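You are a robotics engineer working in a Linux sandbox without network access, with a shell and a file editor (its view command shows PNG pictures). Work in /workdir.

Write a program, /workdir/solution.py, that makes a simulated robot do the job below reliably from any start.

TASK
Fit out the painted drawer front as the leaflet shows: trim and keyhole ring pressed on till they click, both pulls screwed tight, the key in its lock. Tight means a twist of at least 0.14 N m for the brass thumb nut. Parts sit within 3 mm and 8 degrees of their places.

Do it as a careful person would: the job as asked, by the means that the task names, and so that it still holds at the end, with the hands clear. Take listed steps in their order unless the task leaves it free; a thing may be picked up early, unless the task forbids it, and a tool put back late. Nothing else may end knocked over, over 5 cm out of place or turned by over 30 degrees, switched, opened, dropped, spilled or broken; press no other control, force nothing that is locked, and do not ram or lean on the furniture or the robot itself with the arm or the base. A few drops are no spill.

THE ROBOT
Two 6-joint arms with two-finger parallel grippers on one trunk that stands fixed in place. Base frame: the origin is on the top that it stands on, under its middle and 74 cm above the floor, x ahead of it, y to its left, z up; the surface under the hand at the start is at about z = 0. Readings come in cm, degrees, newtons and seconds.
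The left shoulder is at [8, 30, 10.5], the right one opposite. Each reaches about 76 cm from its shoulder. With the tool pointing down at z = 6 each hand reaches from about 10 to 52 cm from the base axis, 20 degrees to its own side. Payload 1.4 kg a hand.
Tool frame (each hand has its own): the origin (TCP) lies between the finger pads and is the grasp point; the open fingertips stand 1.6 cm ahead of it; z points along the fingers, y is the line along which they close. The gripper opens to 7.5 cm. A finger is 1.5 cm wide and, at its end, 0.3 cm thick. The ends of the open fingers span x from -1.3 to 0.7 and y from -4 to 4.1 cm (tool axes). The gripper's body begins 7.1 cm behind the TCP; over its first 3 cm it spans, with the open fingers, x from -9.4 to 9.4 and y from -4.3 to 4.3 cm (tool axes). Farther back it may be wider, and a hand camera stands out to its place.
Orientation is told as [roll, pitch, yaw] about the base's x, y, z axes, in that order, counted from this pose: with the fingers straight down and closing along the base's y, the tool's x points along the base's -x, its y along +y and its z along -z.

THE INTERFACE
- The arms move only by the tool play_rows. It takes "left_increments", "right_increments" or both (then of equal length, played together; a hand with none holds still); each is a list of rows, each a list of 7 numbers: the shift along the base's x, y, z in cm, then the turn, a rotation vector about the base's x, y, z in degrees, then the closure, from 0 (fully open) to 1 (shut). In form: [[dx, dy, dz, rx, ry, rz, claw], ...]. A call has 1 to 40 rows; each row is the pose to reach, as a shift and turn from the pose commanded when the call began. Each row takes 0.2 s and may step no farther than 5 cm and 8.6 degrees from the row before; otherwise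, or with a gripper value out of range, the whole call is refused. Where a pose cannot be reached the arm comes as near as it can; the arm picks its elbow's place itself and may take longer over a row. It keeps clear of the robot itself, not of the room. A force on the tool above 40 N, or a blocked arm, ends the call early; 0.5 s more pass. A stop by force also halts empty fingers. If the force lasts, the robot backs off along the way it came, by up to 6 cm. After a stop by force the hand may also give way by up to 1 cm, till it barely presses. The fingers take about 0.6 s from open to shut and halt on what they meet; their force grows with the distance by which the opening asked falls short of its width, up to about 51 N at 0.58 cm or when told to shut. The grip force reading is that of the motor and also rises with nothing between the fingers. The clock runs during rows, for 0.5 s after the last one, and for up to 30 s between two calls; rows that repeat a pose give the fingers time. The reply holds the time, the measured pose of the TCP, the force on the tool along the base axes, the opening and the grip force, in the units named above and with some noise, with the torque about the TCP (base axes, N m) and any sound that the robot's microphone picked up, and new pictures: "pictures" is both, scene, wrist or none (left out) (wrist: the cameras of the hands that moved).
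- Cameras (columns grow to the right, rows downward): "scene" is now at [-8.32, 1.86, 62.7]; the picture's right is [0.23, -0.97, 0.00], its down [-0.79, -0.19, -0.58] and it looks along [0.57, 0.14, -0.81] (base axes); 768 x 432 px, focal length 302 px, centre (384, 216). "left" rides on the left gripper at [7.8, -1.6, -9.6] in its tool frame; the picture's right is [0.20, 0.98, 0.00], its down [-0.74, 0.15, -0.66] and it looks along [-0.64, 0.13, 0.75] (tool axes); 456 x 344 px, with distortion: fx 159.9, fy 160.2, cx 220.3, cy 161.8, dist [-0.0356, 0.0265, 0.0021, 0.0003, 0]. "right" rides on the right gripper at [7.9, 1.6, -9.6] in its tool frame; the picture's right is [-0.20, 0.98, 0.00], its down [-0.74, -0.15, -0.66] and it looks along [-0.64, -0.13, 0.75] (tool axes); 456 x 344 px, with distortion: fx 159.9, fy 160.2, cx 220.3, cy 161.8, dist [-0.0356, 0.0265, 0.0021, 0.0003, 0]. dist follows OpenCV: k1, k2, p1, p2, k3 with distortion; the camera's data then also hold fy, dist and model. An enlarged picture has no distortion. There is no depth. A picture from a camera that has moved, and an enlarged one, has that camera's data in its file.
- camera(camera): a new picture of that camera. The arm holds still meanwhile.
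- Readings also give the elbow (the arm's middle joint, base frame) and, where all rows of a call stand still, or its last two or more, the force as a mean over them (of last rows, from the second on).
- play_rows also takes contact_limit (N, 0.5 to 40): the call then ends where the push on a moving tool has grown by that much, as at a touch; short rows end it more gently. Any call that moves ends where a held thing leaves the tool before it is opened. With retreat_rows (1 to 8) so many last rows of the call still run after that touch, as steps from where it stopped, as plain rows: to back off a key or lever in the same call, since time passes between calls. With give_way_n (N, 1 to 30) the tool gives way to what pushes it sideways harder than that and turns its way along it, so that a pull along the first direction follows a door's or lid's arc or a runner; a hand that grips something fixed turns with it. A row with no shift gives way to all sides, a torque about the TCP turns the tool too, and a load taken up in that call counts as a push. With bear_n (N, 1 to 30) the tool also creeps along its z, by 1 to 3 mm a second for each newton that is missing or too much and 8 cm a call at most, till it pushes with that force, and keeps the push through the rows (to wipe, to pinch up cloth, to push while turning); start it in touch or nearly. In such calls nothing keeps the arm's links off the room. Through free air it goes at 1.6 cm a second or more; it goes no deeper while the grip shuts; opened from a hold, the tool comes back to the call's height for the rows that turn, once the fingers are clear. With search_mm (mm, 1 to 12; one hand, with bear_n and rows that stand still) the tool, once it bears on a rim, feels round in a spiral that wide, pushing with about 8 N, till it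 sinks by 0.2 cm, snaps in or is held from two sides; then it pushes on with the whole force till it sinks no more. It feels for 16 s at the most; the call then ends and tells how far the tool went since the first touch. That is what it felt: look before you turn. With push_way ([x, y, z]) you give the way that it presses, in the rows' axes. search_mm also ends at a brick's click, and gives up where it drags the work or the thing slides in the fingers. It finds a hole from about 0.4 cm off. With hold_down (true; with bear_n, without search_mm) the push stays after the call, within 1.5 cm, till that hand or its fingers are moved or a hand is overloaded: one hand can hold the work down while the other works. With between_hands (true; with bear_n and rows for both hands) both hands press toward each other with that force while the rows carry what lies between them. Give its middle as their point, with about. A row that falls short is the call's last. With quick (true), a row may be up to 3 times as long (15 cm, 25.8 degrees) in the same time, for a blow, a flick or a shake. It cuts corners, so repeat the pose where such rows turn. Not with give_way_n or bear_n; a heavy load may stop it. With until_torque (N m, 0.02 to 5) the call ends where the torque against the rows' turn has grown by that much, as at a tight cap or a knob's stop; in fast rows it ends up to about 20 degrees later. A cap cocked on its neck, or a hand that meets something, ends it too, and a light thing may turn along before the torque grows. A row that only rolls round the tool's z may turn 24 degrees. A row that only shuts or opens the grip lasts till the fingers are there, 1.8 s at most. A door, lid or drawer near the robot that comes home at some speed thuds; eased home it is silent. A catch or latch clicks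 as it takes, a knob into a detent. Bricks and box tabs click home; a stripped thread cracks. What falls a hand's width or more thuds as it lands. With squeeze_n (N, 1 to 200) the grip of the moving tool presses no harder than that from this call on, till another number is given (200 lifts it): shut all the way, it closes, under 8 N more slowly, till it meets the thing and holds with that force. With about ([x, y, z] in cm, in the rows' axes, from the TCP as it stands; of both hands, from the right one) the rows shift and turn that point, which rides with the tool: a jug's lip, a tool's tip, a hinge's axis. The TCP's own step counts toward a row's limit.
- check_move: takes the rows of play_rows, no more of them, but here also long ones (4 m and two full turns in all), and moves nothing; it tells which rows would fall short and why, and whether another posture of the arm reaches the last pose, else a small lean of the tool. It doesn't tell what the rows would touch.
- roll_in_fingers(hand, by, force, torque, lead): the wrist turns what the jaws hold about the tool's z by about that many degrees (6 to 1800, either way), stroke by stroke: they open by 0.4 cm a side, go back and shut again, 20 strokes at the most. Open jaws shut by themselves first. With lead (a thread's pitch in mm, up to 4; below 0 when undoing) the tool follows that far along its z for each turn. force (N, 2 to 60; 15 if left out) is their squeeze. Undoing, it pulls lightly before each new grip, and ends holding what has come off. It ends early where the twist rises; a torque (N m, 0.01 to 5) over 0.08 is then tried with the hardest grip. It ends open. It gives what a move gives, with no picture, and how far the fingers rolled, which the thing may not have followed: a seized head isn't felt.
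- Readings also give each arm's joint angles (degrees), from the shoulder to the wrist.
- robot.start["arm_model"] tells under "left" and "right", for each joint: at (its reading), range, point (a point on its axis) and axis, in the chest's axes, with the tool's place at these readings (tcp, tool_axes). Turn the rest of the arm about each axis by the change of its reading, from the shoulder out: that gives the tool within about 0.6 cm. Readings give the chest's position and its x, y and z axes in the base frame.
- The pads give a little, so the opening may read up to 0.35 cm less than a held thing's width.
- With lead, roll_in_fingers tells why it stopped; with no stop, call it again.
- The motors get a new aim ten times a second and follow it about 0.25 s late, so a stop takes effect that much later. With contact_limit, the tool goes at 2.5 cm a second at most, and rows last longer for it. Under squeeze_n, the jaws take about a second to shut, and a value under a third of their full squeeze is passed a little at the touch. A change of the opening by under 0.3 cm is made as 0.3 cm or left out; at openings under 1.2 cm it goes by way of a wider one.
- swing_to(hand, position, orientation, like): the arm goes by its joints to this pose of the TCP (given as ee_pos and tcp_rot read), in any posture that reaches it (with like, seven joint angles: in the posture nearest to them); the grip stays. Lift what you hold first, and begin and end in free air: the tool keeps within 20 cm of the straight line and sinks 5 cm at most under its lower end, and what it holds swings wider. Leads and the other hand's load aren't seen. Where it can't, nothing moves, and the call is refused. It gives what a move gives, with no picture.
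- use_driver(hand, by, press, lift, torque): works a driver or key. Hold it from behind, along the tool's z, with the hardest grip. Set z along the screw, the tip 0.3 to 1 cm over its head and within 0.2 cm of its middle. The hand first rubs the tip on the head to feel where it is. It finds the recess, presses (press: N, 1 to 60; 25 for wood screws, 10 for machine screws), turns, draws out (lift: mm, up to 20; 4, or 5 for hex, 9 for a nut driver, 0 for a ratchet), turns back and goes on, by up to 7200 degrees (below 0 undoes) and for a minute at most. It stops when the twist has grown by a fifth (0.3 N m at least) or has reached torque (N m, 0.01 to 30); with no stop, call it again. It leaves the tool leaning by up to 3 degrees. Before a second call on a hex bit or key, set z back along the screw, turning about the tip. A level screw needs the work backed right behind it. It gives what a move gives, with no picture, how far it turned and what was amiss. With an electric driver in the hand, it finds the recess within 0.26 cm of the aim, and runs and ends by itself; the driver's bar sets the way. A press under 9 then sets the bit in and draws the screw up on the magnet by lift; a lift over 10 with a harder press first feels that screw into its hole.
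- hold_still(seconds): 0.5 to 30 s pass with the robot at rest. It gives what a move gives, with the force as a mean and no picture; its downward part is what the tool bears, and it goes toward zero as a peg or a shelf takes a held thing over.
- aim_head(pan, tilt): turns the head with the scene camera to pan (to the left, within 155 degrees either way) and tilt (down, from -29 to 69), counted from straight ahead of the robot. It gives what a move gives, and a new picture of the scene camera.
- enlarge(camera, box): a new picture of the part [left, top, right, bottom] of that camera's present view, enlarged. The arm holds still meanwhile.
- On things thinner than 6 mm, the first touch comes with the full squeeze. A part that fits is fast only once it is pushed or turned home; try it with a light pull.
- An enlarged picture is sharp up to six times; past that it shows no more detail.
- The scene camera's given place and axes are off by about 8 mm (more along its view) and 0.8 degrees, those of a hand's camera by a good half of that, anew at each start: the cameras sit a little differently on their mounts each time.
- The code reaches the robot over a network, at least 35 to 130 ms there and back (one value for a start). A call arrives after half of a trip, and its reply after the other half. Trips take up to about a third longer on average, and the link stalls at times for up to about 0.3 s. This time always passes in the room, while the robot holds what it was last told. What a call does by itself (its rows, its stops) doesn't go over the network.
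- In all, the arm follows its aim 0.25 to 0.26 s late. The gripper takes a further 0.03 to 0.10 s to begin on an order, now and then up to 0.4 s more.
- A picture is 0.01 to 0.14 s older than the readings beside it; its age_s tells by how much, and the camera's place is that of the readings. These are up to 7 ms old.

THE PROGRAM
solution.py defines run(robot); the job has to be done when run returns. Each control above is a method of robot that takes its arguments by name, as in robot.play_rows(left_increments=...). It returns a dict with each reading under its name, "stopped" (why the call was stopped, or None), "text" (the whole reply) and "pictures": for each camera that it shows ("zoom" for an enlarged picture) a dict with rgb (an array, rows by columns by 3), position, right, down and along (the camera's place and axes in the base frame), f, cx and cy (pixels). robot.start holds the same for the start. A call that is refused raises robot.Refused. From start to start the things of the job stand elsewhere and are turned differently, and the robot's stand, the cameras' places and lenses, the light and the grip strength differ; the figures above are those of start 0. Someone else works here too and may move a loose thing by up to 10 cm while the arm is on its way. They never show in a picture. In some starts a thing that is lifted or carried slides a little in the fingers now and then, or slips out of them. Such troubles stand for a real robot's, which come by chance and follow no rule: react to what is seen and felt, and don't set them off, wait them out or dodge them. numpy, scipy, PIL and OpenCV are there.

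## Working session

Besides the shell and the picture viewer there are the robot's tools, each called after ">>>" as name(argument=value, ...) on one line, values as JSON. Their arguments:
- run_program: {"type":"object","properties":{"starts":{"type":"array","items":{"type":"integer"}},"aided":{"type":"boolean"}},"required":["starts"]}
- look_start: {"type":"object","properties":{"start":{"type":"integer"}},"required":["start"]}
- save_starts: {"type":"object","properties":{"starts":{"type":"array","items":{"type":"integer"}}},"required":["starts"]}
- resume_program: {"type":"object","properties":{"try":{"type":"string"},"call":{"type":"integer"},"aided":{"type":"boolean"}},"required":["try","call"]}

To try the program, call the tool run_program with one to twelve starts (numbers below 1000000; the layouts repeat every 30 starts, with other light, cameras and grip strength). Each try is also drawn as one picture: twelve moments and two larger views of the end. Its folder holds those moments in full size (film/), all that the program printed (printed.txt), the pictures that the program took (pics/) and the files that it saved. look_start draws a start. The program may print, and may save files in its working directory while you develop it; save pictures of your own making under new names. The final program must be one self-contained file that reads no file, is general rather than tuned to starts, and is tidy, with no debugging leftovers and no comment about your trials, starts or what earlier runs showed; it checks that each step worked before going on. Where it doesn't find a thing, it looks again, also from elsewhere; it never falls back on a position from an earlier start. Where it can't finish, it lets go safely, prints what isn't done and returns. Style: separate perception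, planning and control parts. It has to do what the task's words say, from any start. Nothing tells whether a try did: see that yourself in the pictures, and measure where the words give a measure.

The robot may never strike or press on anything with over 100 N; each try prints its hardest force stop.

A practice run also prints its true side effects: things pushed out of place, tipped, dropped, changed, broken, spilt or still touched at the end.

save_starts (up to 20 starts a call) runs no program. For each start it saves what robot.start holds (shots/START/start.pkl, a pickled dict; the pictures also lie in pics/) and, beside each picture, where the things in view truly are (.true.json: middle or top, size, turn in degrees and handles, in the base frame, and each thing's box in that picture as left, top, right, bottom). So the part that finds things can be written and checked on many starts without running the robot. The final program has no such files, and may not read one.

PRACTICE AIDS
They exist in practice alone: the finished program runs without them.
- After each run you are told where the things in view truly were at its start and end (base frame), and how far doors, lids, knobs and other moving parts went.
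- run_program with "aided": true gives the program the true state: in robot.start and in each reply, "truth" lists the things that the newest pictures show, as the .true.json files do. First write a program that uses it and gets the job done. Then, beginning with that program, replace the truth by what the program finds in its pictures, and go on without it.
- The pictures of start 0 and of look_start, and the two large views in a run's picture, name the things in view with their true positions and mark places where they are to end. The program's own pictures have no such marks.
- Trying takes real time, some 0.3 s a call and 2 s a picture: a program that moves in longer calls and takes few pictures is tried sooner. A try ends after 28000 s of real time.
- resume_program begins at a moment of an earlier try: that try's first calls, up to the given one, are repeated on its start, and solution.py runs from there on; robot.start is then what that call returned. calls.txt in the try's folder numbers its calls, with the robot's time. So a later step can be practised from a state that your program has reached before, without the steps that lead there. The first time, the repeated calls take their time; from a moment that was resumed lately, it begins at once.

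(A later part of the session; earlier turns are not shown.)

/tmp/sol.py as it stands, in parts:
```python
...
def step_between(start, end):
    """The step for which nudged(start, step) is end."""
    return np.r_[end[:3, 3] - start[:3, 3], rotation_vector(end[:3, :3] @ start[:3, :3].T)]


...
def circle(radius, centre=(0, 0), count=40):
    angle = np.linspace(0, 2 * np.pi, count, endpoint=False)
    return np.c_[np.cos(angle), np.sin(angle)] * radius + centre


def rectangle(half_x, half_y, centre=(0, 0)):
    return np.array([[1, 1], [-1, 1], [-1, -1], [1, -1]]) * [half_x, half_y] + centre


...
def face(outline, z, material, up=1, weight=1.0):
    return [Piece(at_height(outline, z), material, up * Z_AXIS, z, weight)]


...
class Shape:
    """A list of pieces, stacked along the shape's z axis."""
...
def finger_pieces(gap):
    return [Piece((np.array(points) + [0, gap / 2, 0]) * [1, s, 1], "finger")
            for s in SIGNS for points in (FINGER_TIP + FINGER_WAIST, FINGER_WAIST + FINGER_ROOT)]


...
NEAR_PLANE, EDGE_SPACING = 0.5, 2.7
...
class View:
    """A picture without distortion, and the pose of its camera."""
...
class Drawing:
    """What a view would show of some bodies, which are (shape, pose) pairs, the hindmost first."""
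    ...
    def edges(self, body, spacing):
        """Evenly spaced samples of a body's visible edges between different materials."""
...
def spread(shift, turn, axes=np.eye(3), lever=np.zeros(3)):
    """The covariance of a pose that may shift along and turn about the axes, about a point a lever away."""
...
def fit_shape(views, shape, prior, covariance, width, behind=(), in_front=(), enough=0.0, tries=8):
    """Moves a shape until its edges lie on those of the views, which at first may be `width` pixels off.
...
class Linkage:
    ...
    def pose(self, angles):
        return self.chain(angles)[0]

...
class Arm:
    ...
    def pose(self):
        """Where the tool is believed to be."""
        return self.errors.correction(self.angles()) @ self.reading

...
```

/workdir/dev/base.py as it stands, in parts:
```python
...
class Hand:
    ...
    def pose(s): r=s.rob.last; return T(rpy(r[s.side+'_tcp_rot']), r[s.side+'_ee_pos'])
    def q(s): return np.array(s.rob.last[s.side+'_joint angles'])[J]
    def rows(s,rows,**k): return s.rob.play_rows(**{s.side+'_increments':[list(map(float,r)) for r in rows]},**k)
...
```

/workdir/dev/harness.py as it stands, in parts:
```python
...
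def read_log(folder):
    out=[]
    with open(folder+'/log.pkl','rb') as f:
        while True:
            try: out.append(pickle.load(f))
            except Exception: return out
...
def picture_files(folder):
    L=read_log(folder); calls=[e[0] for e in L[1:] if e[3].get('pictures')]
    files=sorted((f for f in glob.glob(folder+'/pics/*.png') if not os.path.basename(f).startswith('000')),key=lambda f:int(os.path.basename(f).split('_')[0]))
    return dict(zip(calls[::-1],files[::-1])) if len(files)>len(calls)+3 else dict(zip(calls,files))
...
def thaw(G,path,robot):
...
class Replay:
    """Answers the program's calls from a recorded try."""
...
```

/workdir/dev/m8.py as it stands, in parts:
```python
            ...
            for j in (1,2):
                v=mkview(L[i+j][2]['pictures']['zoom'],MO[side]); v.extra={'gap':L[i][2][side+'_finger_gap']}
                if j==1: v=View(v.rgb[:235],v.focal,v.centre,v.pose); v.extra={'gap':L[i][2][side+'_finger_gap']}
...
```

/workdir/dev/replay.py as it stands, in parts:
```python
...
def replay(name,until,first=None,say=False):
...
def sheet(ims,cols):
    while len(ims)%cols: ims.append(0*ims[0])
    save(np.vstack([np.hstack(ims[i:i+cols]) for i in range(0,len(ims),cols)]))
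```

```bash
cd /workdir; cat src/p35*.py; cat dev/replay.py; cat dev/harness.py
```

```text
# ======================================================================================
# Perception: finding the kit and its loose parts
# ======================================================================================

# The tones of the parts' materials, how widely they scatter, and the materials that have them.
LOOKS = [((0.28, 1.0, 2.35), (0.07, 0.22, 0.17), ("brass", "brass_face", "bore", "gold", "orange")),
         ((0.29, 0.41, 2.05), (0.06, 0.1, 0.17), ("walnut", "walnut_side")),
         ((-0.7, -0.18, 2.3), (0.2, 0.2, 0.18), ("teal", "teal_side")),
         ((0.08, 0.18, 2.36), (0.04, 0.09, 0.1), ("key", "key_face"))]
LOOK_OF = np.array([next((i for i, look in enumerate(LOOKS) if name in look[2]), -1) for name in MATERIALS])
GROUND_SCATTER = np.array([0.035, 0.08, 0.13], np.float32)
SEARCHED = rectangle(30, 55, (5, 0))


def within(points, outline):
    return np.all((points[..., :2] > outline.min(axis=0)) & (points[..., :2] < outline.max(axis=0)), axis=-1)


def find_kit(view):
    """The fit of the kit to a view given in the base frame, by way of the board's paint."""
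    cell, half = 0.5, 140
    places = np.dstack([*(np.indices((2 * half, 2 * half)) - half) * cell + [[[30]], [[0]]],
                        np.full((2 * half, 2 * half), -TABLE_LEVEL)])
    pixels = view.project(places)
    warmth = tones(view.sample(pixels))[..., :2].sum(axis=2)
    painted = (warmth > np.median(warmth) + 0.7) & view.inside(pixels)
    guesses = []
    for yaw in range(-45, 46, 3):
        stencil = np.zeros((121, 121), np.float32)
        corners = apply(flat_pose(0, 0, 0, yaw), at_height(BOARD_OUTLINE, 0))[:, 1::-1] / cell + 60
        cv2.fillPoly(stencil, [np.round(corners).astype(np.int32)], 1)
        stencil = 2 * stencil - cv2.dilate(stencil, np.ones((9, 9)))
        cover = cv2.filter2D(painted.astype(np.float32), -1, stencil, borderType=cv2.BORDER_CONSTANT)
        guesses.append((cover.max(), flat_pose(*places.reshape(-1, 3)[cover.argmax()], yaw)))
    guess = max(guesses, key=lambda guess: guess[0])[1]
    return fit_shape([view], KIT, guess, spread(np.array([1.5, 1.5, 0.8]), np.array([0.8, 0.8, 2])), 9, enough=0.8, tries=12)


def find_leaflet(view):
    """The pose of the leaflet that stands behind the sheet, by the brightness of its margin."""
    along, ends = np.linspace(0.05, 0.95, 10), np.ones(10)
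    shares, widths = np.r_[along, along, ends, 0 * ends], np.r_[ends, -ends, 2 * along - 1, 2 * along - 1]
    outward = leaflet_points(np.repeat([0, 0, 1, -1], 10) / 60, np.repeat([1, -1, 0, 0], 10) / 42)
    places = np.array(list(itertools.product(np.arange(23.5, 36, 0.4), np.arange(-25, 25, 0.5), [TABLE_LEVEL])))
    guesses = []
    for yaw in range(-10, 11, 2):
        inner, outer = (view.project(places[:, None] + apply(flat_pose(0, 0, 0, yaw), leaflet_points(shares, widths) + side * outward))
                        for side in SIGNS[::-1])
        steps = np.clip(tones(view.sample(inner))[..., 2] - tones(view.sample(outer))[..., 2], -0.1, 0.1)
        scores = (steps * view.inside(outer)).sum(axis=1)
        guesses.append((scores.max(), flat_pose(*places[scores.argmax()], yaw)))
    return max(guesses, key=lambda guess: guess[0])[1]


def smooth_field(places, values, scatter):
    """A polynomial function of place through most of the values."""
    x, y = ((places[:, :2] - places[:, :2].mean(axis=0)) / (places[:, :2].std(axis=0) + 2)).T.astype(np.float32)
    terms = np.stack([np.ones_like(x), x, y, x * x, x * y, y * y, x ** 3, x ** 4], axis=1)
    middle, some = np.median(values, axis=0), slice(None, None, len(x) // 2000 + 1)
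    factors = np.zeros((8, 3))
    for width in (8, 5, 3, 2, 1.5, 1.5):
        misses = (values[some] - middle - terms[some] @ factors) / (scatter * width)
        weighted = terms[some] / (1 + (misses ** 2).sum(axis=1, keepdims=True)) ** 2
        factors = np.linalg.solve(weighted.T @ terms[some] + 2 * np.eye(8), weighted.T @ (values[some] - middle))
    return middle + terms @ factors.astype(np.float32)


class Finder:
    """Finds the parts that a view shows besides the known scenery and the bodies of the robot."""

    def __init__(self, view, scenery, relief, robot):
        self.view, self.scenery, self.relief, self.robot = view, [(scenery, np.eye(4))], relief, robot
        self.coarse = coarse = view.halved() if view.focal > 250 else view
        drawing = Drawing(coarse, self.scenery + robot)
        materials, self.levels = drawing.material_map(), drawing.level_map()
        self.places = coarse.on_level(np.dstack(np.indices(materials.shape)[::-1]) + 0.5, self.levels[..., None])
        tone = tones(coarse.smooth)
        sheet = materials == MATERIALS.index("sheet")
        if sheet.sum() > 200:
            tone += tones(COLOURS["sheet"]) - np.median(tone[sheet], axis=0)
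        self.table = materials == MATERIALS.index("table")
        self.strangeness = np.full(materials.shape, np.nan, np.float32)
        for name in (*GROUNDS, "ply_edge", "block_side", "paint_side"):
            shown = materials == MATERIALS.index(name)
            usual = shown & within(self.places, rectangle(24, 49, (3, 0)))
            if usual.sum() > 30:
                field = smooth_field(self.places[usual], tone[usual], GROUND_SCATTER)
                expected = np.tile(np.median(field, axis=0), (shown.sum(), 1))
                expected[usual[shown]] = field
                self.strangeness[shown] = np.linalg.norm((tone[shown] - expected) / GROUND_SCATTER, axis=1)
        self.odds = np.array([np.minimum(self.strangeness, 4.0) - np.linalg.norm((tone - np.float32(mean)) / np.float32(scatter), axis=2)
                              for mean, scatter, _ in LOOKS])
        self.odds = np.clip(np.nan_to_num(self.odds) / 1.5, -1, 1)
        borders = cv2.morphologyEx(materials, cv2.MORPH_GRADIENT, np.ones((3, 3))) > 0
        self.odds[:, borders] *= 0.45

    def clutter(self):
        """A relief of the foreign things on the table, whose height is guessed."""
        pixels = self.coarse.project(Relief.places())
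        foreign = self.coarse.sample(pixels, (self.table & (self.strangeness > 2.5)).astype(np.uint8)) * self.coarse.inside(pixels)
        foreign = cv2.morphologyEx(foreign, cv2.MORPH_OPEN, Relief.brush(0.9))
        foreign = cv2.morphologyEx(foreign, cv2.MORPH_CLOSE, np.ones((31, 31)))
        relief = Relief()
        relief.heights += 4 * foreign
        return relief

    def stencils(self, kind, pose):
        """The corner of a window round the part, and for each look the pixels in it that would have it."""
        low, high = self.coarse.window(apply(pose, kind.shape.corners), 1)
        looks = LOOK_OF[Drawing(self.coarse.cropped(low, high), [(kind.shape, pose)]).material_map()]
        return low, [(look, (looks == look).astype(np.float32)) for look in np.unique(looks) if look >= 0]

    def support(self, kind, pose, reach):
        """The best shift of the part within the reach, the pixels that then speak for it, and its area."""
        low, stencils = self.stencils(kind, pose)
        if not stencils:
            return np.zeros(2), 0, 1
        first = np.maximum(low - reach, 0)
        last = low + stencils[0][1].shape[::-1] + reach
        window = np.s_[first[1]:last[1], first[0]:last[0]]
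        odds = self.odds[(slice(None), *window)]
        higher = self.levels[window] > apply(pose, kind.shape.points)[:, 2].min() + 0.5
        least = np.where(higher, -0.15, -1).astype(np.float32)
        shared = odds[[look for look, _ in stencils]].max(axis=0)
        votes = sum(cv2.matchTemplate(np.maximum((odds[look] + shared) / 2, least), stencil, cv2.TM_CCORR)
                    for look, stencil in stencils)
        _, most, _, corner = cv2.minMaxLoc(votes)
        return first + corner - low, most, sum(stencil.sum() for _, stencil in stencils)

    def guesses(self, kind, rows, columns):
        """The likeliest poses of a kind of part on a blob of pixels."""
        pixels, level = np.c_[columns, rows] + 0.5, self.levels[rows, columns].min()
        places = self.coarse.on_level(pixels, level + 0.7)
        middle, centre = places.mean(axis=0), (kind.shape.low + kind.shape.high) / 2
        along = np.linalg.eigh(np.cov(places[:, :2].T))[1][:, 1]
        reach = (np.ptp(pixels, axis=0) / 2).astype(int) + 3
        found, step = [], 30 if kind.shape.radius < 2 else 15
        for tilt in kind.rests:
            for yaw in np.arange(0, 360 / (kind.symmetry if tilt % 180 == 0 else 1), step):
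                axes = rotation((np.degrees(np.arctan2(along[1], along[0])) + yaw) * Z_AXIS) @ rotation(tilt * Y_AXIS)
                height = level - ((kind.shape.points - centre) @ axes[2]).min()
                pose = make_pose(axes, self.coarse.on_level(pixels.mean(axis=0), height) - axes @ centre)
                shift, votes, area = self.support(kind, pose, reach)
                if area > 6 * len(pixels):
                    break
                target = self.coarse.on_level(pixels.mean(axis=0) + shift, height)
                found.append((votes / self.coarse.scale(middle) ** 2, votes / area, make_pose(axes, target - axes @ centre)))
        return sorted(found, key=lambda guess: -guess[0])[:4]

    def fitted(self, kind, pose, expected=False):
        """The part of this kind that fits best near the pose. If it isn't expected there, its colours must fit too."""
        width = 0.7 * self.view.scale(pose[:3, 3])
        view = self.view.cropped(*self.view.window(apply(pose, kind.shape.corners), width + 12))
        tilt = 8 if tilt_of(pose) > 5 else 3
        fit = fit_shape([view], kind.shape, pose, spread(np.array([0.5, 0.5, 0.15]), np.array([tilt, tilt, 10])),
                        width, self.scenery, self.robot, SURE_QUALITY if expected else 0, 5)
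        _, votes, area = self.support(kind, fit.pose, 0)
        quality = fit.match * (1 if expected else min(1, max(votes, 0) / area / 0.6))
        return Part(kind, fit.pose, quality, max(votes, 1) * (max(fit.match, 0.01) / self.coarse.scale(pose[:3, 3])) ** 2)

    def refitted(self, part):
        """The part as this picture shows it, if it still lies about where it was believed to."""
        poses = turns_of(part.pose, 8)[:4 if part.kind is KEY else 1]
        return max((self.fitted(part.kind, pose, True) for pose in poses), key=lambda fit: fit.quality)

    def explain(self, kinds, rows, columns):
        """The parts that could make a blob, the likeliest first."""
        guesses = [(*guess, kind) for kind in kinds for guess in self.guesses(kind, rows, columns) if guess[1] > 0.15]
        most = max((guess[0] for guess in guesses), default=0)
        parts = [self.fitted(kind, landing) for area, _, pose, kind in guesses if area > 0.7 * most
                 for landing in self.relief.landings(kind.shape, pose, pose[:3, 3] - self.view.pose[:3, 3])]
        parts = [part for part in parts if part.quality > LEAST_QUALITY and self.view.shows(part.outline())]
        return sorted(parts, key=lambda part: -part.evidence)

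    def strike_out(self, part, blobs):
        drawn = Drawing(self.coarse, [(part.kind.shape, part.pose)]).ids > 0
        about = cv2.dilate(drawn.astype(np.uint8), np.ones((5, 5))) > 0
        self.odds[:, drawn], self.strangeness[about], blobs[about] = 0, 0, 0

    def search(self, kinds, expected=()):
        """For each thing in view that may be one of these kinds of part, the ways to explain it."""
        looks = np.unique([LOOK_OF[MATERIALS.index(piece.material)] for kind in kinds for piece in kind.shape.pieces])
        blobs = ((self.odds[looks].max(axis=0) > 0.5) & within(self.places, SEARCHED)).astype(np.uint8)
        blobs = cv2.morphologyEx(cv2.morphologyEx(blobs, cv2.MORPH_CLOSE, np.ones((3, 3))), cv2.MORPH_OPEN, np.ones((3, 3)))
        refits = [self.refitted(part) for part in expected]
        things = [[part] for part in refits if part.quality > SURE_QUALITY]
        for thing in things:
            self.strike_out(thing[0], blobs)
        for _ in range(60):
            count, labels, sizes, middles = cv2.connectedComponentsWithStats(blobs)
            areas = [size / self.coarse.scale(self.places[int(row), int(column)]) ** 2
                     for size, (column, row) in zip(sizes[1:, cv2.CC_STAT_AREA], middles[1:])]
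            if count < 2 or max(areas) < 1.0:
                break
            rows, columns = np.nonzero(labels == 1 + np.argmax(areas))
            parts = self.explain(kinds, rows, columns)
            if parts:
                things.append(parts)
                self.strike_out(parts[0], blobs)
            else:
                blobs[rows, columns] = 0
        for part in refits:
            same = [thing for thing in things if np.linalg.norm(thing[0].middle() - part.middle()) < 1.5]
            if not same:
                things.append([part])
            elif LEAST_QUALITY < part.quality <= SURE_QUALITY:
                same[0][:] = sorted([*same[0], part], key=lambda other: -other.evidence)
        return things


def survey(bench, view, robot, doubted=()):
    """Adds to the bench the parts that the view shows, and looks anew at those in doubt."""
    kinds = [kind for kind in LEAFLET_ORDER if kind is not KEY and bench.free_seats(kind)] or [KEY]
    hidden = (Drawing(view, robot).ids > 0).astype(np.uint8)
    plain = [part for part in bench.loose() if view.shows(part.outline()) and view.scale(part.middle()) > 10
             and view.sample(view.project(part.outline()[None]), hidden).mean() < 0.2]
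    expected = [part for part in bench.loose() if part in doubted or part in plain and part.quality < SURE_QUALITY]
    finder = Finder(view, bench.scenery(expected), bench.relief(expected), robot)
    bench.revise(finder.search(kinds, expected), expected)
    return finder
"""replay(run_start, until): replays from the last checkpoint; returns job and the list of looks."""
import sys,os; sys.path.insert(0,'/workdir/dev')
from hd import *
import harness, sol
G=vars(sol); LOOKS_=[]; CUR={}
_look=sol.Hand.look
def look(s,points=None):
    v=_look(s,points); LOOKS_.append(dict(n=CUR['r'].n,views=v,hand=s,tool=s.arm.pose(),gap=s.arm.gap(),scenery=s.bench.scenery(),held=s.held,grip=s.grip,first=s.first_grip,parts=[(p.kind,p.pose.copy(),p.seat is not None) for p in s.bench.parts])); return v
sol.Hand.look=look
_watch=sol.Hand.watch
def watch(s,goal=None):
    _watch(s,goal); LOOKS_[-1].update(grip=s.grip,goal=goal)
sol.Hand.watch=watch
def replay(name,until,first=None,say=False):
    folder='/workdir/runs/'+name.replace('_','_start'); LOOKS_.clear()
    n=max(int(f.split('job_')[1][:-4]) for f in glob.glob(folder+'/job_*.pkl') if int(f.split('job_')[1][:-4])<=(first or until))
    r=CUR['r']=harness.Replay(folder,n,until); job=harness.thaw(G,f'{folder}/job_{n}.pkl',r)
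    line=[l for l in open(folder+'/trace.txt') if l.split()[:1]==[str(n)] and '=====' in l][-1]
    kind=next(k for k in LEAFLET_ORDER if '= '+k.name in line)
    sol.print=lambda *a: None
    try: job.fit_one(kind)
    except (harness.Done,Unfinished): pass
    return job,{l['n']:l for l in LOOKS_}
def draw(l,which=-1,scale=1,loose=False,extra=(),size=None):
    v=l['views'][which]; k=scale; im=cv2.resize(v.rgb,None,fx=k,fy=k,interpolation=cv2.INTER_CUBIC)
    B=[(l['scenery'],np.eye(4))]+([(l['held'].kind.shape,l['tool']@l['grip'])] if l['held'] else [])+list(extra)+[(gripper_shape(l['gap']),l['tool'])]
    d=Drawing(v,B)
    for i,c in zip(range(len(B)),[(0,255,255)]+[(0,255,0)]*(len(B)-2)+[(255,0,255)]):
        e=d.edges(i,4./k*1.5)
        if e is not None:
            for p in e.pixels*k: im[int(p[1]),int(p[0])]=c
    cv2.putText(im,str(l['n']),(4,16),0,.55,(255,255,255),2)
    return im if size is None else cv2.resize(im,size,interpolation=cv2.INTER_AREA)
def sheet(ims,cols):
    while len(ims)%cols: ims.append(0*ims[0])
    save(np.vstack([np.hstack(ims[i:i+cols]) for i in range(0,len(ims),cols)]))
"""Tracing, checkpoints and replay for development runs. install(globals(), ...) wraps the program."""
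import pickle, time, sys, io, os, traceback, resource, functools, glob
import numpy as np, cv2
np.set_printoptions(precision=2,suppress=True,linewidth=200)
class Rec:
    def __init__(s,robot,n=0):
        s.r=robot; s.start=robot.start; s.Refused=robot.Refused; s.n=n; s.f=open('log.pkl','wb'); s.t=robot.start.get('t',0); s.deadline=1e99
        pickle.dump((0,'start',{},robot.start),s.f)
    def __getattr__(s,name):
        f=getattr(s.r,name)
        def g(**k):
            t=time.time(); s.n+=1
            if t>s.deadline: raise Done
            try: o=f(**k)
            except s.Refused as e:
                pickle.dump((s.n,name,k,{'refused':str(e)}),s.f); raise
            c={a:b for a,b in o.items() if a!='text'}; c['_wall']=time.time()-t
            c['pictures']={a:{x:y for x,y in b.items() if x!='rgb'} for a,b in o.get('pictures',{}).items()}
            pickle.dump((s.n,name,k,c),s.f); s.f.flush(); s.t=o.get('t',s.t)
            return o
        return g
def read_log(folder):
    out=[]
    with open(folder+'/log.pkl','rb') as f:
        while True:
            try: out.append(pickle.load(f))
            except Exception: return out
@functools.lru_cache(None)
def picture_files(folder):
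    L=read_log(folder); calls=[e[0] for e in L[1:] if e[3].get('pictures')]
    files=sorted((f for f in glob.glob(folder+'/pics/*.png') if not os.path.basename(f).startswith('000')),key=lambda f:int(os.path.basename(f).split('_')[0]))
    return dict(zip(calls[::-1],files[::-1])) if len(files)>len(calls)+3 else dict(zip(calls,files))
def registry(G):
    R={'KEY_IN_HOLDER':G['KEY_IN_HOLDER']}
    for k in G['LEAFLET_ORDER']:
        R['kind '+k.name]=k
        for i,s in enumerate(k.seats): R[f'seat {k.name} {i}']=s
    for n,v in G.items():
        if isinstance(v,type) and v.__module__==G['Job'].__module__: R['class '+n]=v
    return R
def freeze(G,job,path):
    R={id(v):n for n,v in registry(G).items()}; R[id(job.head.link.robot)]='robot'; R[id(job.bench.made)]='made'
    def enc(o,memo):
        if id(o) in R: return ('ref',R[id(o)])
        if id(o) in memo: return ('old',memo[id(o)])
        if id(type(o)) in R:
            memo[id(o)]=i=len(memo); return ('obj',i,R[id(type(o))],{k:enc(v,memo) for k,v in vars(o).items() if k not in('smooth','widened')})
        if isinstance(o,dict) and 'text' not in o: return ('dict',{k:enc(v,memo) for k,v in o.items()})
        if isinstance(o,list): return ('list',[enc(v,memo) for v in o])
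        return ('raw',o)
    pickle.dump(enc(job,{}),open(path,'wb'))
def thaw(G,path,robot):
    R=registry(G); R['robot']=robot; R['made']={}; memo={}
    def dec(e):
        if e[0]=='ref': return R[e[1]]
        if e[0]=='old': return memo[e[1]]
        if e[0]=='obj':
            o=memo[e[1]]=object.__new__(R[e[2]]); o.__dict__.update({k:dec(v) for k,v in e[3].items()})
            if e[2]=='class Relief': o.widened={}
            return o
        if e[0]=='dict': return {k:dec(v) for k,v in e[1].items()}
        if e[0]=='list': return [dec(v) for v in e[1]]
        return e[1]
    return dec(pickle.load(open(path,'rb')))
def trace(G,rec,out,checkpoints=True):
    t0=time.time(); sb=G['step_between']; last={}
    def say(*a): print(f'{rec.n:4d} {rec.t:6.0f} {time.time()-t0:5.0f}',*a,file=out,flush=True)
    def P(T): return f"{T[:3,3]} y{G['yaw_of'](T):.0f} t{G['tilt_of'](T):.0f}"
    def tool(T): return f"{T[:3,3]} y{G['yaw_of'](T@G['make_pose'](G['FINGERS_DOWN'])):.0f} l{180-G['tilt_of'](T):.0f}"
    def part(p): return f'{p.kind.name} {P(p.pose)} q{p.quality:.2f}'
    def wrap(cls,name,after=None,before=None):
        owner=G[cls] if cls else None; f=getattr(owner,name) if cls else G[name]
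        @functools.wraps(f)
        def g(*a,**k):
            b=before(*a,**k) if before else None
            r=f(*a,**k)
            if after: after(r,b,*a,**k)
            return r
        setattr(owner,name,g) if cls else G.__setitem__(name,g)
    def F(arm): return f"F{np.array(arm.read('contact_force'))} M{np.array(arm.read('moment'))} gap{arm.gap()} g{arm.read('grasp_force')} s{arm.strain()}"
    wrap(None,'fit_shape',lambda r,b,*a,**k: last.update(fit=r))
    wrap('Head','find_kit',lambda r,b,s: say('kit',P(r),'m%.2f'%last['fit'].match))
    wrap('Head','overview',lambda r,b,*a: say('overview m%.2f'%last['fit'].match,r[1].size))
    wrap(None,'find_leaflet',lambda r,b,v: say('leaflet',P(r)))
    wrap(None,'survey',lambda r,b,bench,*a,**k: say('survey:',*['\n       '+part(p) for p in bench.loose() if p not in b],'\n       lost:',[p.kind.name for p in b if p not in bench.parts],'known',len(bench.loose())),lambda bench,*a,**k: list(bench.parts))
    wrap('Arm','calibrate',lambda r,b,s,*a: say('calibrate',s.side,s.mount[:3,3],'m%.2f'%last['fit'].match))
    wrap('Arm','locate',lambda r,b,s,*a: last.update(loc=f"loc{sb(b,s.pose())} m{last['fit'].match:.2f}"+('' if r else ' LOST')),lambda s,*a: s.pose())
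    wrap('Hand','look',lambda r,b,s,points=None: points is None and say('  look',last['loc']))
    wrap('Hand','measure',lambda r,b,s,p: say('  measure',last['loc'],'->',part(r[0]),'d',sb(p.pose,r[0].pose)))
    wrap('Hand','watch',lambda r,b,s,goal=None: say('  watch',last['loc'],'dH',sb(s.arm.pose()@b,s.held_pose()),'m%.2f/%.2f'%(last['grip1'],last.pop('grip5',0)),*(['err',sb(goal,s.held_pose())] if goal is not None else [])),lambda s,*a: s.grip)
    wrap('Hand','travel',lambda r,b,s,q: say(' travel',s.arm.side,tool(s.arm.pose()),'miss',sb(s.arm.errors.true_pose(q),s.arm.pose())[:3],'%.0fs'%(rec.t-b)),lambda *a: rec.t)
    wrap('Job','plan',lambda m,b,s,p: say('plan',part(p),m.side,'cost %.1f'%m.cost,'take',tool(m.tool()),'->','seat' if m.seat is not None else 'STOP',P(m.goal),tool(m.goal@m.grasp),'%.1fs'%(time.process_time()-b)),lambda *a: time.process_time())
    wrap('Job','search_near',None,lambda s,p: say('search_near',p))
    wrap('Arm','set_gap',lambda r,b,s,g: say('  set_gap %.2f'%g,tool(s.pose()),F(s)))
    wrap('Arm','feel_for_hole',lambda r,b,s: say('  FEEL',sb(b,s.pose()),F(s),{k:v for k,v in s.link.readings.items() if not k.startswith(('left','right','chest','head','t','pic'))}),lambda s: s.pose())
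    wrap('Arm','press',lambda r,b,s,f: say('  press',f,'clicked',s.link.clicked,sb(b,s.pose())[:3],F(s)),lambda s,f: s.pose())
    wrap('Hand','sink',lambda r,b,s,goal,d: say('  sink',sb(goal,s.held_pose()),F(s.arm)))
    wrap('Arm','wriggle',lambda r,b,s,d: say('  wriggle',sb(b,s.pose()),F(s)),lambda s,d: s.pose())
    wrap('Hand','press_with_fingertips',None,lambda *a: say('FINGERTIPS'))
    wrap('Hand','back_off',None,lambda s: say('BACK OFF',s.arm.side,F(s.arm)))
    wrap('Arm','roll',lambda r,b,s,poses,o,**k: say('  roll',len(poses),'%.1f'%o,k,'miss',sb(poses[-1],s.pose()),F(s),r and 'STOPPED '+r[:60]))
    wrap('Arm','follow',lambda r,b,s,poses: say('  follow %.0f'%sb(poses[0],poses[-1])[5],sb(b,s.pose()),F(s)),lambda s,*a: s.pose())
    wrap('NutTurner','tighten',lambda r,b,s,t: say('  tighten',r,'idle %.2f'%s.idle))
    wrap('Hand','fit_grip',lambda r,b,s,v,g,l,t: last.update({f'grip{t}':r.match}))
    wrap('Hand','heed_touch',lambda r,b,s,g: say('  heed',sb(b,s.held_pose())),lambda s,g: s.held_pose())
    wrap('NutTurner','caught',lambda r,b,s: say('  caught',r,sb(b,s.arm.pose())[:3],'span',s.span),lambda s: s.arm.pose())
    wrap('NutTurner','height',lambda r,b,s: say('  height %.3f'%r,'m%.2f'%last['fit'].match,last['loc']))
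    def heard(r,b,s,control,**k):
        if r.get('heard') or r.get('stopped'): say('   HEARD',r.get('heard'),(r.get('stopped') or '')[:150])
    wrap('Link','call',heard)
    def begin(job,kind):
        say('=====',kind.name,'cpu %.0f rss %.0f'%(time.process_time(),resource.getrusage(0).ru_maxrss/1e3))
        if checkpoints: freeze(G,job,f'job_{rec.n}.pkl')
    wrap('Job','fit_one',None,begin)
    init=G['Setback'].__init__
    def raised(s,*a): init(s,*a); say('SETBACK',*a)
    G['Setback'].__init__=raised
    return say
def install(G,resume=None,steps=None,quiet=True,only=None,wall=None):
    real=G['run']
    def run(robot):
        cv2.setNumThreads(1)
        rec=Rec(robot,resume[1] if resume else 0); out=open('trace.txt','w'); say=trace(G,rec,out); count=[0]
        if quiet: G['print']=lambda *a: (say('PRINT',*a), count.__setitem__(0,count[0]+1) if a[0].startswith('Setback') else print(*a))
        if steps:
            f=G['Job'].fit_one; done=[0]
            def limited(s,k):
                if done[0]>=steps: raise G['Unfinished']('the trial ends here')
                done[0]+=1; f(s,k)
            G['Job'].fit_one=limited
        t0=time.time()
        if wall:
            rec.deadline=t0+wall+420
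            f2=G['Job'].carry
            def timed(s,k):
                if time.time()-t0>wall: raise G['Unfinished']('the trial ends here')
                return f2(s,k)
            G['Job'].carry=timed
        start=int(os.getcwd().split('start')[-1].split('_')[0]) if only else 0
        if only and start in only:
            K=dict(zip('LSRlrgPBNK',G['LEAFLET_ORDER']))
            def some(job):
                left=''; job.take_stock()
                for c in only[start]:
                    try: job.fit_one(K[c])
                    except G['Unfinished'] as e: say('UNFINISHED',e); left+=c
                job.withdraw(); print('left:',left)
            G['Job'].run=some
        try:
            if resume: thaw(G,f'/workdir/runs/{resume[0]}/job_{resume[1]}.pkl',rec).run()
            else: real(rec)
        except Done: say('CUT OFF'); print('cut off')
        except Exception:
            say(traceback.format_exc()); print(traceback.format_exc()[-500:])
        print('setbacks',count[0],'t %.0f'%rec.t,'calls',rec.n,'cpu %.0f rss %.0f'%(time.process_time(),resource.getrusage(0).ru_maxrss/1e3))
    G['run']=run
class Done(BaseException): pass
class Replay:
    """Answers the program's calls from a recorded try."""
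    class Refused(Exception): pass
    def __init__(s,folder,n=0,until=10**9):
        s.folder=folder; L=read_log(folder); s.start=L[0][3]; s.log={e[0]:e for e in L}; s.n=n; s.t=0; s.until=until
    def __getattr__(s,name):
        def g(**k):
            s.n+=1
            if s.n>s.until or s.n not in s.log: raise Done
            _,n,k0,o=s.log[s.n]
            if n!=name: print('diverged',s.n,n,name); raise Done
            if 'refused' in o: raise s.Refused(o['refused'])
            o=dict(o,text=''); s.t=o.get('t',s.t)
            o['pictures']={c:dict(p,rgb=cv2.imread(picture_files(s.folder)[s.n])[...,::-1].copy()) for c,p in o['pictures'].items()}
            return o
        return g
```

```bash
cd /workdir; cat dev/hd.py dev/sb.sh dev/tr.sh dev/sub.py dev/build.py; ls runs | tail -12; ls runs/020_start0 | head -30; dev/tr.sh 020_0 900 965 210
```

```text
"""offline head data of run 16"""
from tools import *
import json

def truth_of(s):
    th={}
    for f in glob.glob(f'/workdir/shots/{s}/pics/*.true.json'):
        j=json.load(open(f)); j=j['things'] if isinstance(j,dict) else j
        for t in j: th[(t['name'],tuple(t['centre']))]=t
    th=list(th.values()); k=np.mean([t['centre'] for t in th if 'plate' in t['name']],0)+[7.2,0,0]; k[2]=3.4
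    return k,th
def mosaic16(s):
    L=load(16,s); p=[o for n,k,o in L if n=='aim_head'][1]['pictures']['scene']
    Z=[o['pictures']['zoom'] for n,k,o in L if k.get('camera')=='scene']
    f=3*p['f']; c=3*np.array([p['cx'],p['cy']]); im=cv2.resize(p['rgb'],None,fx=3,fy=3,interpolation=cv2.INTER_CUBIC); lo=[];hi=[]
    for z in sorted(Z,key=lambda z:z['f']):
        k=f/z['f']; o=c-k*np.array([z['cx'],z['cy']]); M=np.array([[k,0,o[0]+.5*k-.5],[0,k,o[1]+.5*k-.5]])
        w=cv2.warpAffine(z['rgb'],M,im.shape[1::-1],flags=cv2.INTER_CUBIC,borderMode=cv2.BORDER_REPLICATE); m=cv2.warpAffine(np.ones(z['rgb'].shape[:2],'u1'),M,im.shape[1::-1],flags=cv2.INTER_NEAREST)>0
        im[m]=w[m]; lo.append(o); hi.append(o+k*np.array([768,432]))
    lo=np.maximum(np.min(lo,0),0).astype(int); hi=np.max(hi,0).astype(int)
    o=[o for n,k,o in L if n=='aim_head'][1]
    return View(im[lo[1]:hi[1],lo[0]:hi[0]].copy(),f,c-lo,cam_pose(p)),L,o
#!/bin/bash
# sb.sh run n: first n setbacks of each start, runs of equal ones folded
for d in /workdir/runs/$1_start${3:-*}; do echo "== ${d##*_}"; grep -E "^ *[0-9]+ +[0-9]+ +[0-9]+ (SETBACK|UNFINISHED|Trace|CUT)" $d/trace.txt | awk '{n=$1;$1="";$2="";$3="";$4=""; m=substr($0,5,70); if(m==last){printf ",%s",n} else {printf "%s%s @%s",(NR>1?"\n":""),m,n}; last=m} END{if(NR)print ""}' | head -${2:-8}; done
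#!/bin/bash
# tr.sh run_start from to [width]: the trace between two calls
awk -v a=$2 -v b=$3 '$1+0>=a && $1+0<=b && $1 ~ /^[0-9]+$/ && $4!="PRINT"' /workdir/runs/${1/_/_start}/trace.txt | awk '{$2="";$3="";print}' | sed -E 's/\[ /[/g; s/ \]/]/g; s/([^0-9])0\.([0-9])/\1.\2/g; s/-?0\.([] ])/0\1/g; s/stopped in row//; s/  +/ /g' | cut -c1-${4:-170}
def sub(path,a,b,n=1):
    if not path.startswith(('src','dev','/')):
        import glob; path=glob.glob(f'/workdir/src/{path}*.py')[0]
    s=open(path).read(); assert s.count(a)>=1,(path,a)
    if n==1: assert s.count(a)==1,(path,a,s.count(a))
    open(path,'w').write(s.replace(a,b))
import glob,sys,types
def source(upto='p99'):
    return ''.join(open(f).read() for f in sorted(glob.glob('/workdir/src/p*.py')) if f.split('/')[-1][:3]<=upto)
def load(upto='p99'):
    import os
    path='/tmp/sol.py'; open(path,'w').write(source(upto))
    m=types.ModuleType('sol'); m.__file__=path; sys.modules['sol']=m
    exec(compile(source(upto),path,'exec'),m.__dict__); return m
if __name__=='__main__':
    # no argument: the clean program; otherwise the arguments of harness.install, e.g. "steps=3" or "resume=('020_start1',412)" or ""
    tail=f"\n\nimport sys\nsys.path.insert(0,'/workdir/dev')\nimport harness\nharness.install(globals(),{sys.argv[1]})\n" if len(sys.argv)>1 else ''
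    open('/workdir/solution.py','w').write(source()+tail)
019_start5
019_start6
020_start0
020_start1
020_start11
020_start12
020_start14
020_start16
020_start17
020_start2
020_start4
020_start5
calls.txt
film
film.png
job_110.pkl
job_1472.pkl
job_2152.pkl
job_2374.pkl
job_2598.pkl
job_408.pkl
job_42.pkl
job_440.pkl
job_475.pkl
job_590.pkl
job_652.pkl
job_680.pkl
job_7.pkl
job_721.pkl
job_776.pkl
job_79.pkl
job_809.pkl
job_839.pkl
job_875.pkl
job_902.pkl
log.pkl
pics
printed.txt
solution.py
trace.txt
902 measure loc[.11 .13 .03 -.03 -.15 .06] m.77 -> bail [1.58 13.44 .46] y0 t0 q.65 d [-.02 -.06 -.04 .23 -.3 .22]
902 ===== thumb nut cpu 107 rss 286
902 plan thumb nut [15.5 -33.66 -2.11] y140 t1 q.96 right cost 5.1 take [15.44 -33.61 -.46] y-40 l1 -> seat [1.6 -16.7 1.1] y30 t0 [1.56 -16.72 2.75] y30 l0 .1s
903 travel left [-3.43 46.88 17.5] y46 l25 miss [.15 -.13 .05] 5s
904 travel right [15.71 -33.84 4.58] y-40 l2 miss [-.35 -.13 .31] 3s
906 measure loc[-.17 -.13 -.03 .04 .4 -.2] m.95 -> thumb nut [15.34 -33.65 -2.02] y139 t0 q.76 d [-.16 0 .09 .04 .47 -1.92]
906 plan thumb nut [15.34 -33.65 -2.02] y139 t0 q.76 right cost 1.0 take [15.3 -33.61 -.37] y-41 l0 -> seat [1.6 -16.7 1.1] y30 t0 [1.56 -16.72 2.75] y30 l0 .1s
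909 measure loc[-.1 -.01 -.01 .14 .23 .02] m.92 -> thumb nut [15.34 -33.52 -2.02] y-38 t0 q.76 d [.01 .13 0 .08 0 3.09]
913 set_gap .00 [15.03 -33.65 .3] y-38 l1 F[-.7 -1.1 9.9] M[-.1 .05 .03] gap2.07 g50.9 s[.26 .27 -.02]
916 watch loc[-.04 -.07 -.01 .1 .09 -.16] m.87 dH [.31 .15 -.07 .51 -.6 .51] m.24/.66
917 travel right [1.96 -16.51 6.07] y149 l2 miss [.03 -.08 -.27] 7s
919 watch loc[.07 .32 .03 .81 .06 -.2] m.70 dH [-.01 .01 .02 .57 .71 .02] m.75/.75 err [.13 .48 2.6 2. .46 -.34]
922 watch loc[-.09 .09 -.05 .12 .3 .11] m.71 dH [.02 -.02 .04 -.25 -.23 .03] m.78/.78 err [-.15 .1 1.21 .27 .17 .37]
925 watch loc[-.01 .03 0 .03 .04 .06] m.72 dH [0 .01 -.02 -.02 -.09 -.02] m.77/.77 err [.02 .1 1.02 .05 -.22 .34]
928 watch loc[0 .01 .01 .02 .02 .03] m.74 dH [-.01 .01 -.01 .29 .19 -.01] m.78/.77 err [-.05 0 .92 .05 .18 .3]
929 sink [-.11 0 .51 -.16 -.03 .2] F[.5 1.3 4.4] M[-.12 .19 0] gap2.07 g50.8 s[-.08 .03 -.41]
930 follow 126 [-.25 -.23 -.19 -3.13 -3.46 125.91] F[2.1 1.8 .9] M[-.07 .22 .03] gap2.1 g50.9 s[-.58 -.42 -.19]
933 caught True [0 .02 .04] span 234
934 set_gap 3.00 [1.59 -16.8 3.8] y-85 l2 F[.3 .1 .3] M[0 0 -.01] gap2.97 g.1 s[.01 .01 .02]
935 set_gap 3.40 [1.55 -16.9 3.71] y-85 l2 F[-.1 -.3 .1] M[.02 0 -.01] gap3.39 g.2 s[.05 .11 .11]
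936 roll 11 3.4 {'quick': True, 'free': True} miss [.16 .05 .03 -.39 .01 -.1] F[2.1 .8 .2] M[.05 .02 -.02] gap3.39 g.0 s[0 0 0] None
938 height .493 m.85 loc[.02 .31 0 .67 .16 -.03] m.69
939 roll 14 1.9 {'quick': True} miss [.03 -.27 .02 -.84 -.64 .68] F[1.3 1.7 .4] M[-.02 -.06 .06] gap2.07 g14.7 s[-.26 -.01 -.06] None
940 set_gap 3.40 [1.57 -16.96 3.38] y-84 l1 F[-.4 0 .1] M[-.04 -.05 .02] gap3.39 g.0 s[-.21 .03 -.08]
941 roll 11 3.4 {'quick': True, 'free': True} miss [.17 .34 .15 1.35 -1.3 -.39] F[2. 1.3 1.7] M[.01 -.03 -.09] gap3.39 g.1 s[0 0 0] None
943 height .471 m.83 loc[-.02 .42 .07 .61 .04 .26] m.70
944 roll 14 1.9 {'quick': True} miss [.02 -.49 .06 .34 -2.63 -.19] F[-1.1 1.5 .1] M[-.05 -.06 .04] gap2.07 g13.9 s[-.27 .12 -.18] None
945 set_gap 3.40 [1.66 -17.01 3.42] y-84 l3 F[2.1 -.4 1.5] M[.01 -.04 .02] gap3.36 g.0 s[-.32 -.03 -.22]
946 roll 11 3.4 {'quick': True, 'free': True} miss [-.66 1.43 .19 6.76 -.66 .31] F[-3.4 2.6 4.8] M[.17 -.07 -.14] gap3.39 g.8 s[0 0 0] None
948 height .395 m.81 loc[-.07 .52 .1 1.16 .16 -.08] m.68
949 HEARD None 7 (right hand): the held thing left the tool; the commanded pose is now the measured one
949 SETBACK 7 (right hand): the held thing left the tool; the commanded pose is now the measured one
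949 BACK OFF right F[-.5 -.4 -.2] M[.04 0 0] gap1.88 g.1 s[0 0 0]
950 set_gap 2.88 [-.21 -15.19 3.38] y97 l10 F[-1.3 0 .8] M[.04 .04 .06] gap2.86 g.0 s[.27 .34 -.1]
951 plan thumb nut [1.6 -16.7 1.5] y0 t0 q1.00 right cost 1.0 take [1.6 -16.75 3.15] y90 l0 -> seat [1.6 -16.7 1.1] y30 t0 [1.56 -16.72 2.75] y30 l0 .2s
952 travel right [1.66 -16.97 8.38] y90 l0 miss [.14 -.25 .24] 1s
954 measure loc[.02 .16 .01 .06 -.31 -.06] m.66 -> thumb nut [1.6 -16.67 1.49] y-1 t1 q.83 d [0 .03 -.01 .48 -.41 -.92]
954 plan thumb nut [1.6 -16.67 1.49] y-1 t1 q.83 right cost .3 take [1.59 -16.74 3.14] y89 l1 -> seat [1.6 -16.7 1.1] y30 t0 [1.56 -16.72 2.75] y30 l0 .1s
957 measure loc[0 -.03 .06 -.06 -.11 -.04] m.65 -> thumb nut [1.59 -16.68 1.52] y87 t1 q.82 d [-.01 0 .03 .19 .25 -1.73]
961 set_gap .00 [1.73 -16.83 3.46] y87 l1 F[.1 .4 5.9] M[-.03 .03 .01] gap2.04 g51.2 s[-.21 .04 -.11]
964 watch loc[0 0 0 0 0 0] m.31 LOST dH [-.29 0 -.09 -2.48 -.03 .08] m.32/.70
965 travel right [1.29 -16.81 5.36] y149 l6 miss [-.57 -.2 -.39] 4s
```

```bash
cd /workdir/dev; cat > fing.py <<'E'
"""finger offsets in the wrist pictures of a run"""
import sys; sys.path.insert(0,'/workdir/dev')
from hd import *
import harness, sol
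G=vars(sol)
def offsets(name,lo=0,hi=10**9,every=1):
    folder='/workdir/runs/'+name.replace('_','_start')
    n=max(int(f.split('job_')[1][:-4]) for f in glob.glob(folder+'/job_*.pkl'))
    r=harness.Replay(folder,n); job=harness.thaw(G,f'{folder}/job_{n}.pkl',r)
    files=harness.picture_files(folder); L=harness.read_log(folder); gap={'left':7.5,'right':7.5}; out=[]; last=None;cnt=0
    for n,call,k,o in L[1:]:
        if 'left_finger_gap' in o: last=o
        if call!='enlarge' or k['camera']=='scene' or not lo<=n<=hi or last is None: continue
        p=o['pictures']['zoom']; side=k['camera']; arm=job.hands[side].arm
        if p['f']>arm.lens.focal*2.2 and False: continue
        if k['box'][2]-k['box'][0]<400: continue
        cnt+=1
        if cnt%every: continue
        rgb=cv2.imread(files[n])[...,::-1].copy(); v=View(rgb,p['f'],(p['cx'],p['cy']),arm.mount); g=last[side+'_finger_gap']
        P=finger_pieces(g); res=[]
        bg=Shape(face(rectangle(200,200),12,'sheet',-1))
        for half in (P[:2],P[2:]):
            f=fit_shape([v],Shape(half),np.eye(4),spread(np.array([.03,.4,.03]),.05),9,[(bg,np.eye(4))],enough=.8,tries=5)
            res+= [f.pose[1,3],f.match]
        out.append((n,side,g,last[side+'_grasp_force'],*res,last[side+'_joint angles'][6]))
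    return out
if __name__=='__main__':
    a=sys.argv
    for r in offsets(a[1],*map(int,a[2:])): print('%d %s gap %.2f g%.0f  %.2f(%.2f) %.2f(%.2f) roll %.0f'%r, ' common %.2f'%((r[4]+r[6])/2))
E
python3 fing.py 020_0 860 1000
```

```text
861 right gap 1.46 g51  0.00(0.00) 0.00(0.00) roll -46  common 0.00
864 right gap 1.46 g51  0.00(0.00) 0.00(0.00) roll -46  common 0.00
868 right gap 1.46 g51  0.00(0.00) 0.00(0.00) roll -47  common 0.00
874 right gap 2.38 g0  0.00(0.00) 0.00(0.00) roll -47  common 0.00
878 left gap 2.88 g0  0.00(0.00) 0.00(0.00) roll -102  common 0.00
881 left gap 2.88 g0  0.00(0.00) 0.00(0.00) roll -107  common 0.00
886 left gap 1.46 g51  0.00(0.00) 0.00(0.00) roll -107  common 0.00
889 left gap 1.46 g51  0.00(0.00) 0.00(0.00) roll -55  common 0.00
892 left gap 1.46 g51  0.00(0.00) 0.00(0.00) roll -55  common 0.00
896 left gap 1.46 g51  0.00(0.00) 0.00(0.00) roll -55  common 0.00
901 left gap 2.38 g0  0.00(0.00) 0.00(0.00) roll -55  common 0.00
905 right gap 3.58 g0  0.00(0.00) 0.00(0.00) roll 36  common 0.00
908 right gap 3.58 g0  0.00(0.00) 0.00(0.00) roll 38  common 0.00
915 right gap 2.07 g50  0.00(0.00) 0.00(0.00) roll 35  common 0.00
918 right gap 2.07 g51  0.00(0.00) 0.00(0.00) roll -108  common 0.00
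921 right gap 2.07 g50  0.00(0.00) 0.00(0.00) roll -108  common 0.00
924 right gap 2.07 g51  0.00(0.00) 0.00(0.00) roll -108  common 0.00
927 right gap 2.07 g50  0.00(0.00) 0.00(0.00) roll -108  common 0.00
937 right gap 3.39 g0  0.00(0.00) 0.00(0.00) roll -108  common 0.00
942 right gap 3.39 g0  0.00(0.00) 0.00(0.00) roll -108  common 0.00
947 right gap 3.39 g1  0.00(0.00) 0.00(0.00) roll -108  common 0.00
953 right gap 3.58 g0  0.00(0.00) 0.00(0.00) roll -50  common 0.00
956 right gap 3.58 g0  0.00(0.00) 0.00(0.00) roll -48  common 0.00
963 right gap 2.02 g51  0.00(0.00) 0.00(0.00) roll -48  common 0.00
966 right gap 2.02 g51  0.00(0.00) 0.00(0.00) roll -110  common 0.00
969 right gap 2.02 g51  0.00(0.00) 0.00(0.00) roll -112  common 0.00
972 right gap 2.02 g51  0.00(0.00) 0.00(0.00) roll -112  common 0.00
975 right gap 2.02 g51  0.00(0.00) 0.00(0.00) roll -112  common 0.00
978 right gap 2.02 g51  0.00(0.00) 0.00(0.00) roll -112  common 0.00
981 right gap 2.02 g51  0.00(0.00) 0.00(0.00) roll -112  common 0.00
984 right gap 2.02 g51  0.00(0.00) 0.00(0.00) roll -113  common 0.00
987 right gap 2.02 g51  0.00(0.00) 0.00(0.00) roll -112  common 0.00
990 right gap 2.02 g51  0.00(0.00) 0.00(0.00) roll -113  common 0.00
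994 right gap 2.02 g51  0.00(0.00) 0.00(0.00) roll -49  common 0.00
```

```bash
cd /workdir/dev; grep -h calibrate ../runs/020_start*/trace.txt | awk '{$2="";$3="";print}'; cat > t.py <<'E'
from replay import *
import sol
_f=sol.fit_shape
def fs(views,shape,*a,**k):
    r=_f(views,shape,*a,**k)
    if len(shape.pieces)==4 and shape.pieces[0].material=='finger':
        behind=a[3]; v=views[0]; g=Drawing(v,behind); e=Drawing(v,[(shape,r.pose)],g).edges(0,EDGE_SPACING); e2=Drawing(v,[(shape,r.pose)]).edges(0,EDGE_SPACING)
        print('edges',len(e.points),len(e2.points),r.match,step_between(np.eye(4),r.pose))
        im=v.rgb.copy()
        for p in e2.pixels: cv2.circle(im,(int(p[0]),int(p[1])),1,(0,0,255),-1)
        for p in e.pixels: cv2.circle(im,(int(p[0]),int(p[1])),1,(255,0,255),-1)
        IM.append(im)
    return r
sol.fit_shape=fs; IM=[]
for s,n in (('020_0',16),('020_0',55),('020_14',16),('020_14',60)):
    try: replay(s,n)
    except Exception as e: print(s,n,e)
sheet(IM[:4],2)
E
python3 t.py
```

```text
9   calibrate left [ 7.73 -1.67 -9.64] m0.96
171   calibrate right [ 7.68 1.71 -9.61] m0.93
11   calibrate left [ 8.11 -1.51 -9.7 ] m0.94
153   calibrate right [ 7.86 1.56 -9.65] m0.93
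9   calibrate left [ 7.58 -1.55 -9.87] m0.84
145   calibrate right [ 7.7 1.64 -9.63] m0.96
11   calibrate left [ 8.03 -1.44 -9.67] m0.97
129   calibrate right [ 8.06 1.82 -8.58] m0.84
11   calibrate left [ 7.64 -1.74 -9.68] m0.95
126   calibrate right [ 7.9 1.56 -9.64] m0.96
9   calibrate left [ 8.12 -1.73 -9.38] m0.96
134   calibrate right [ 8.16 1.46 -9.62] m0.89
11   calibrate left [ 7.73 -1.71 -9.71] m0.83
39   calibrate right [ 7.63 1.69 -9.67] m0.97
9   calibrate left [ 8.31 -1.18 -9.61] m0.96
155   calibrate right [ 7.97 1.41 -9.77] m0.92
11   calibrate left [ 8. -1.7 -9.6] m0.97
169   calibrate right [ 7.51 1.89 -9.45] m0.97
11   calibrate left [ 7.76 -1.57 -9.66] m0.00
14   calibrate left [ 7.57 -1.68 -9.79] m0.96
42   calibrate right [ 7.81 1.68 -9.65] m0.94
edges 26 276 0.9618787098065975 [ 0.07  0.04  0.01 -0.11  0.13  0.05]
020_14 16 max() iterable argument is empty
```

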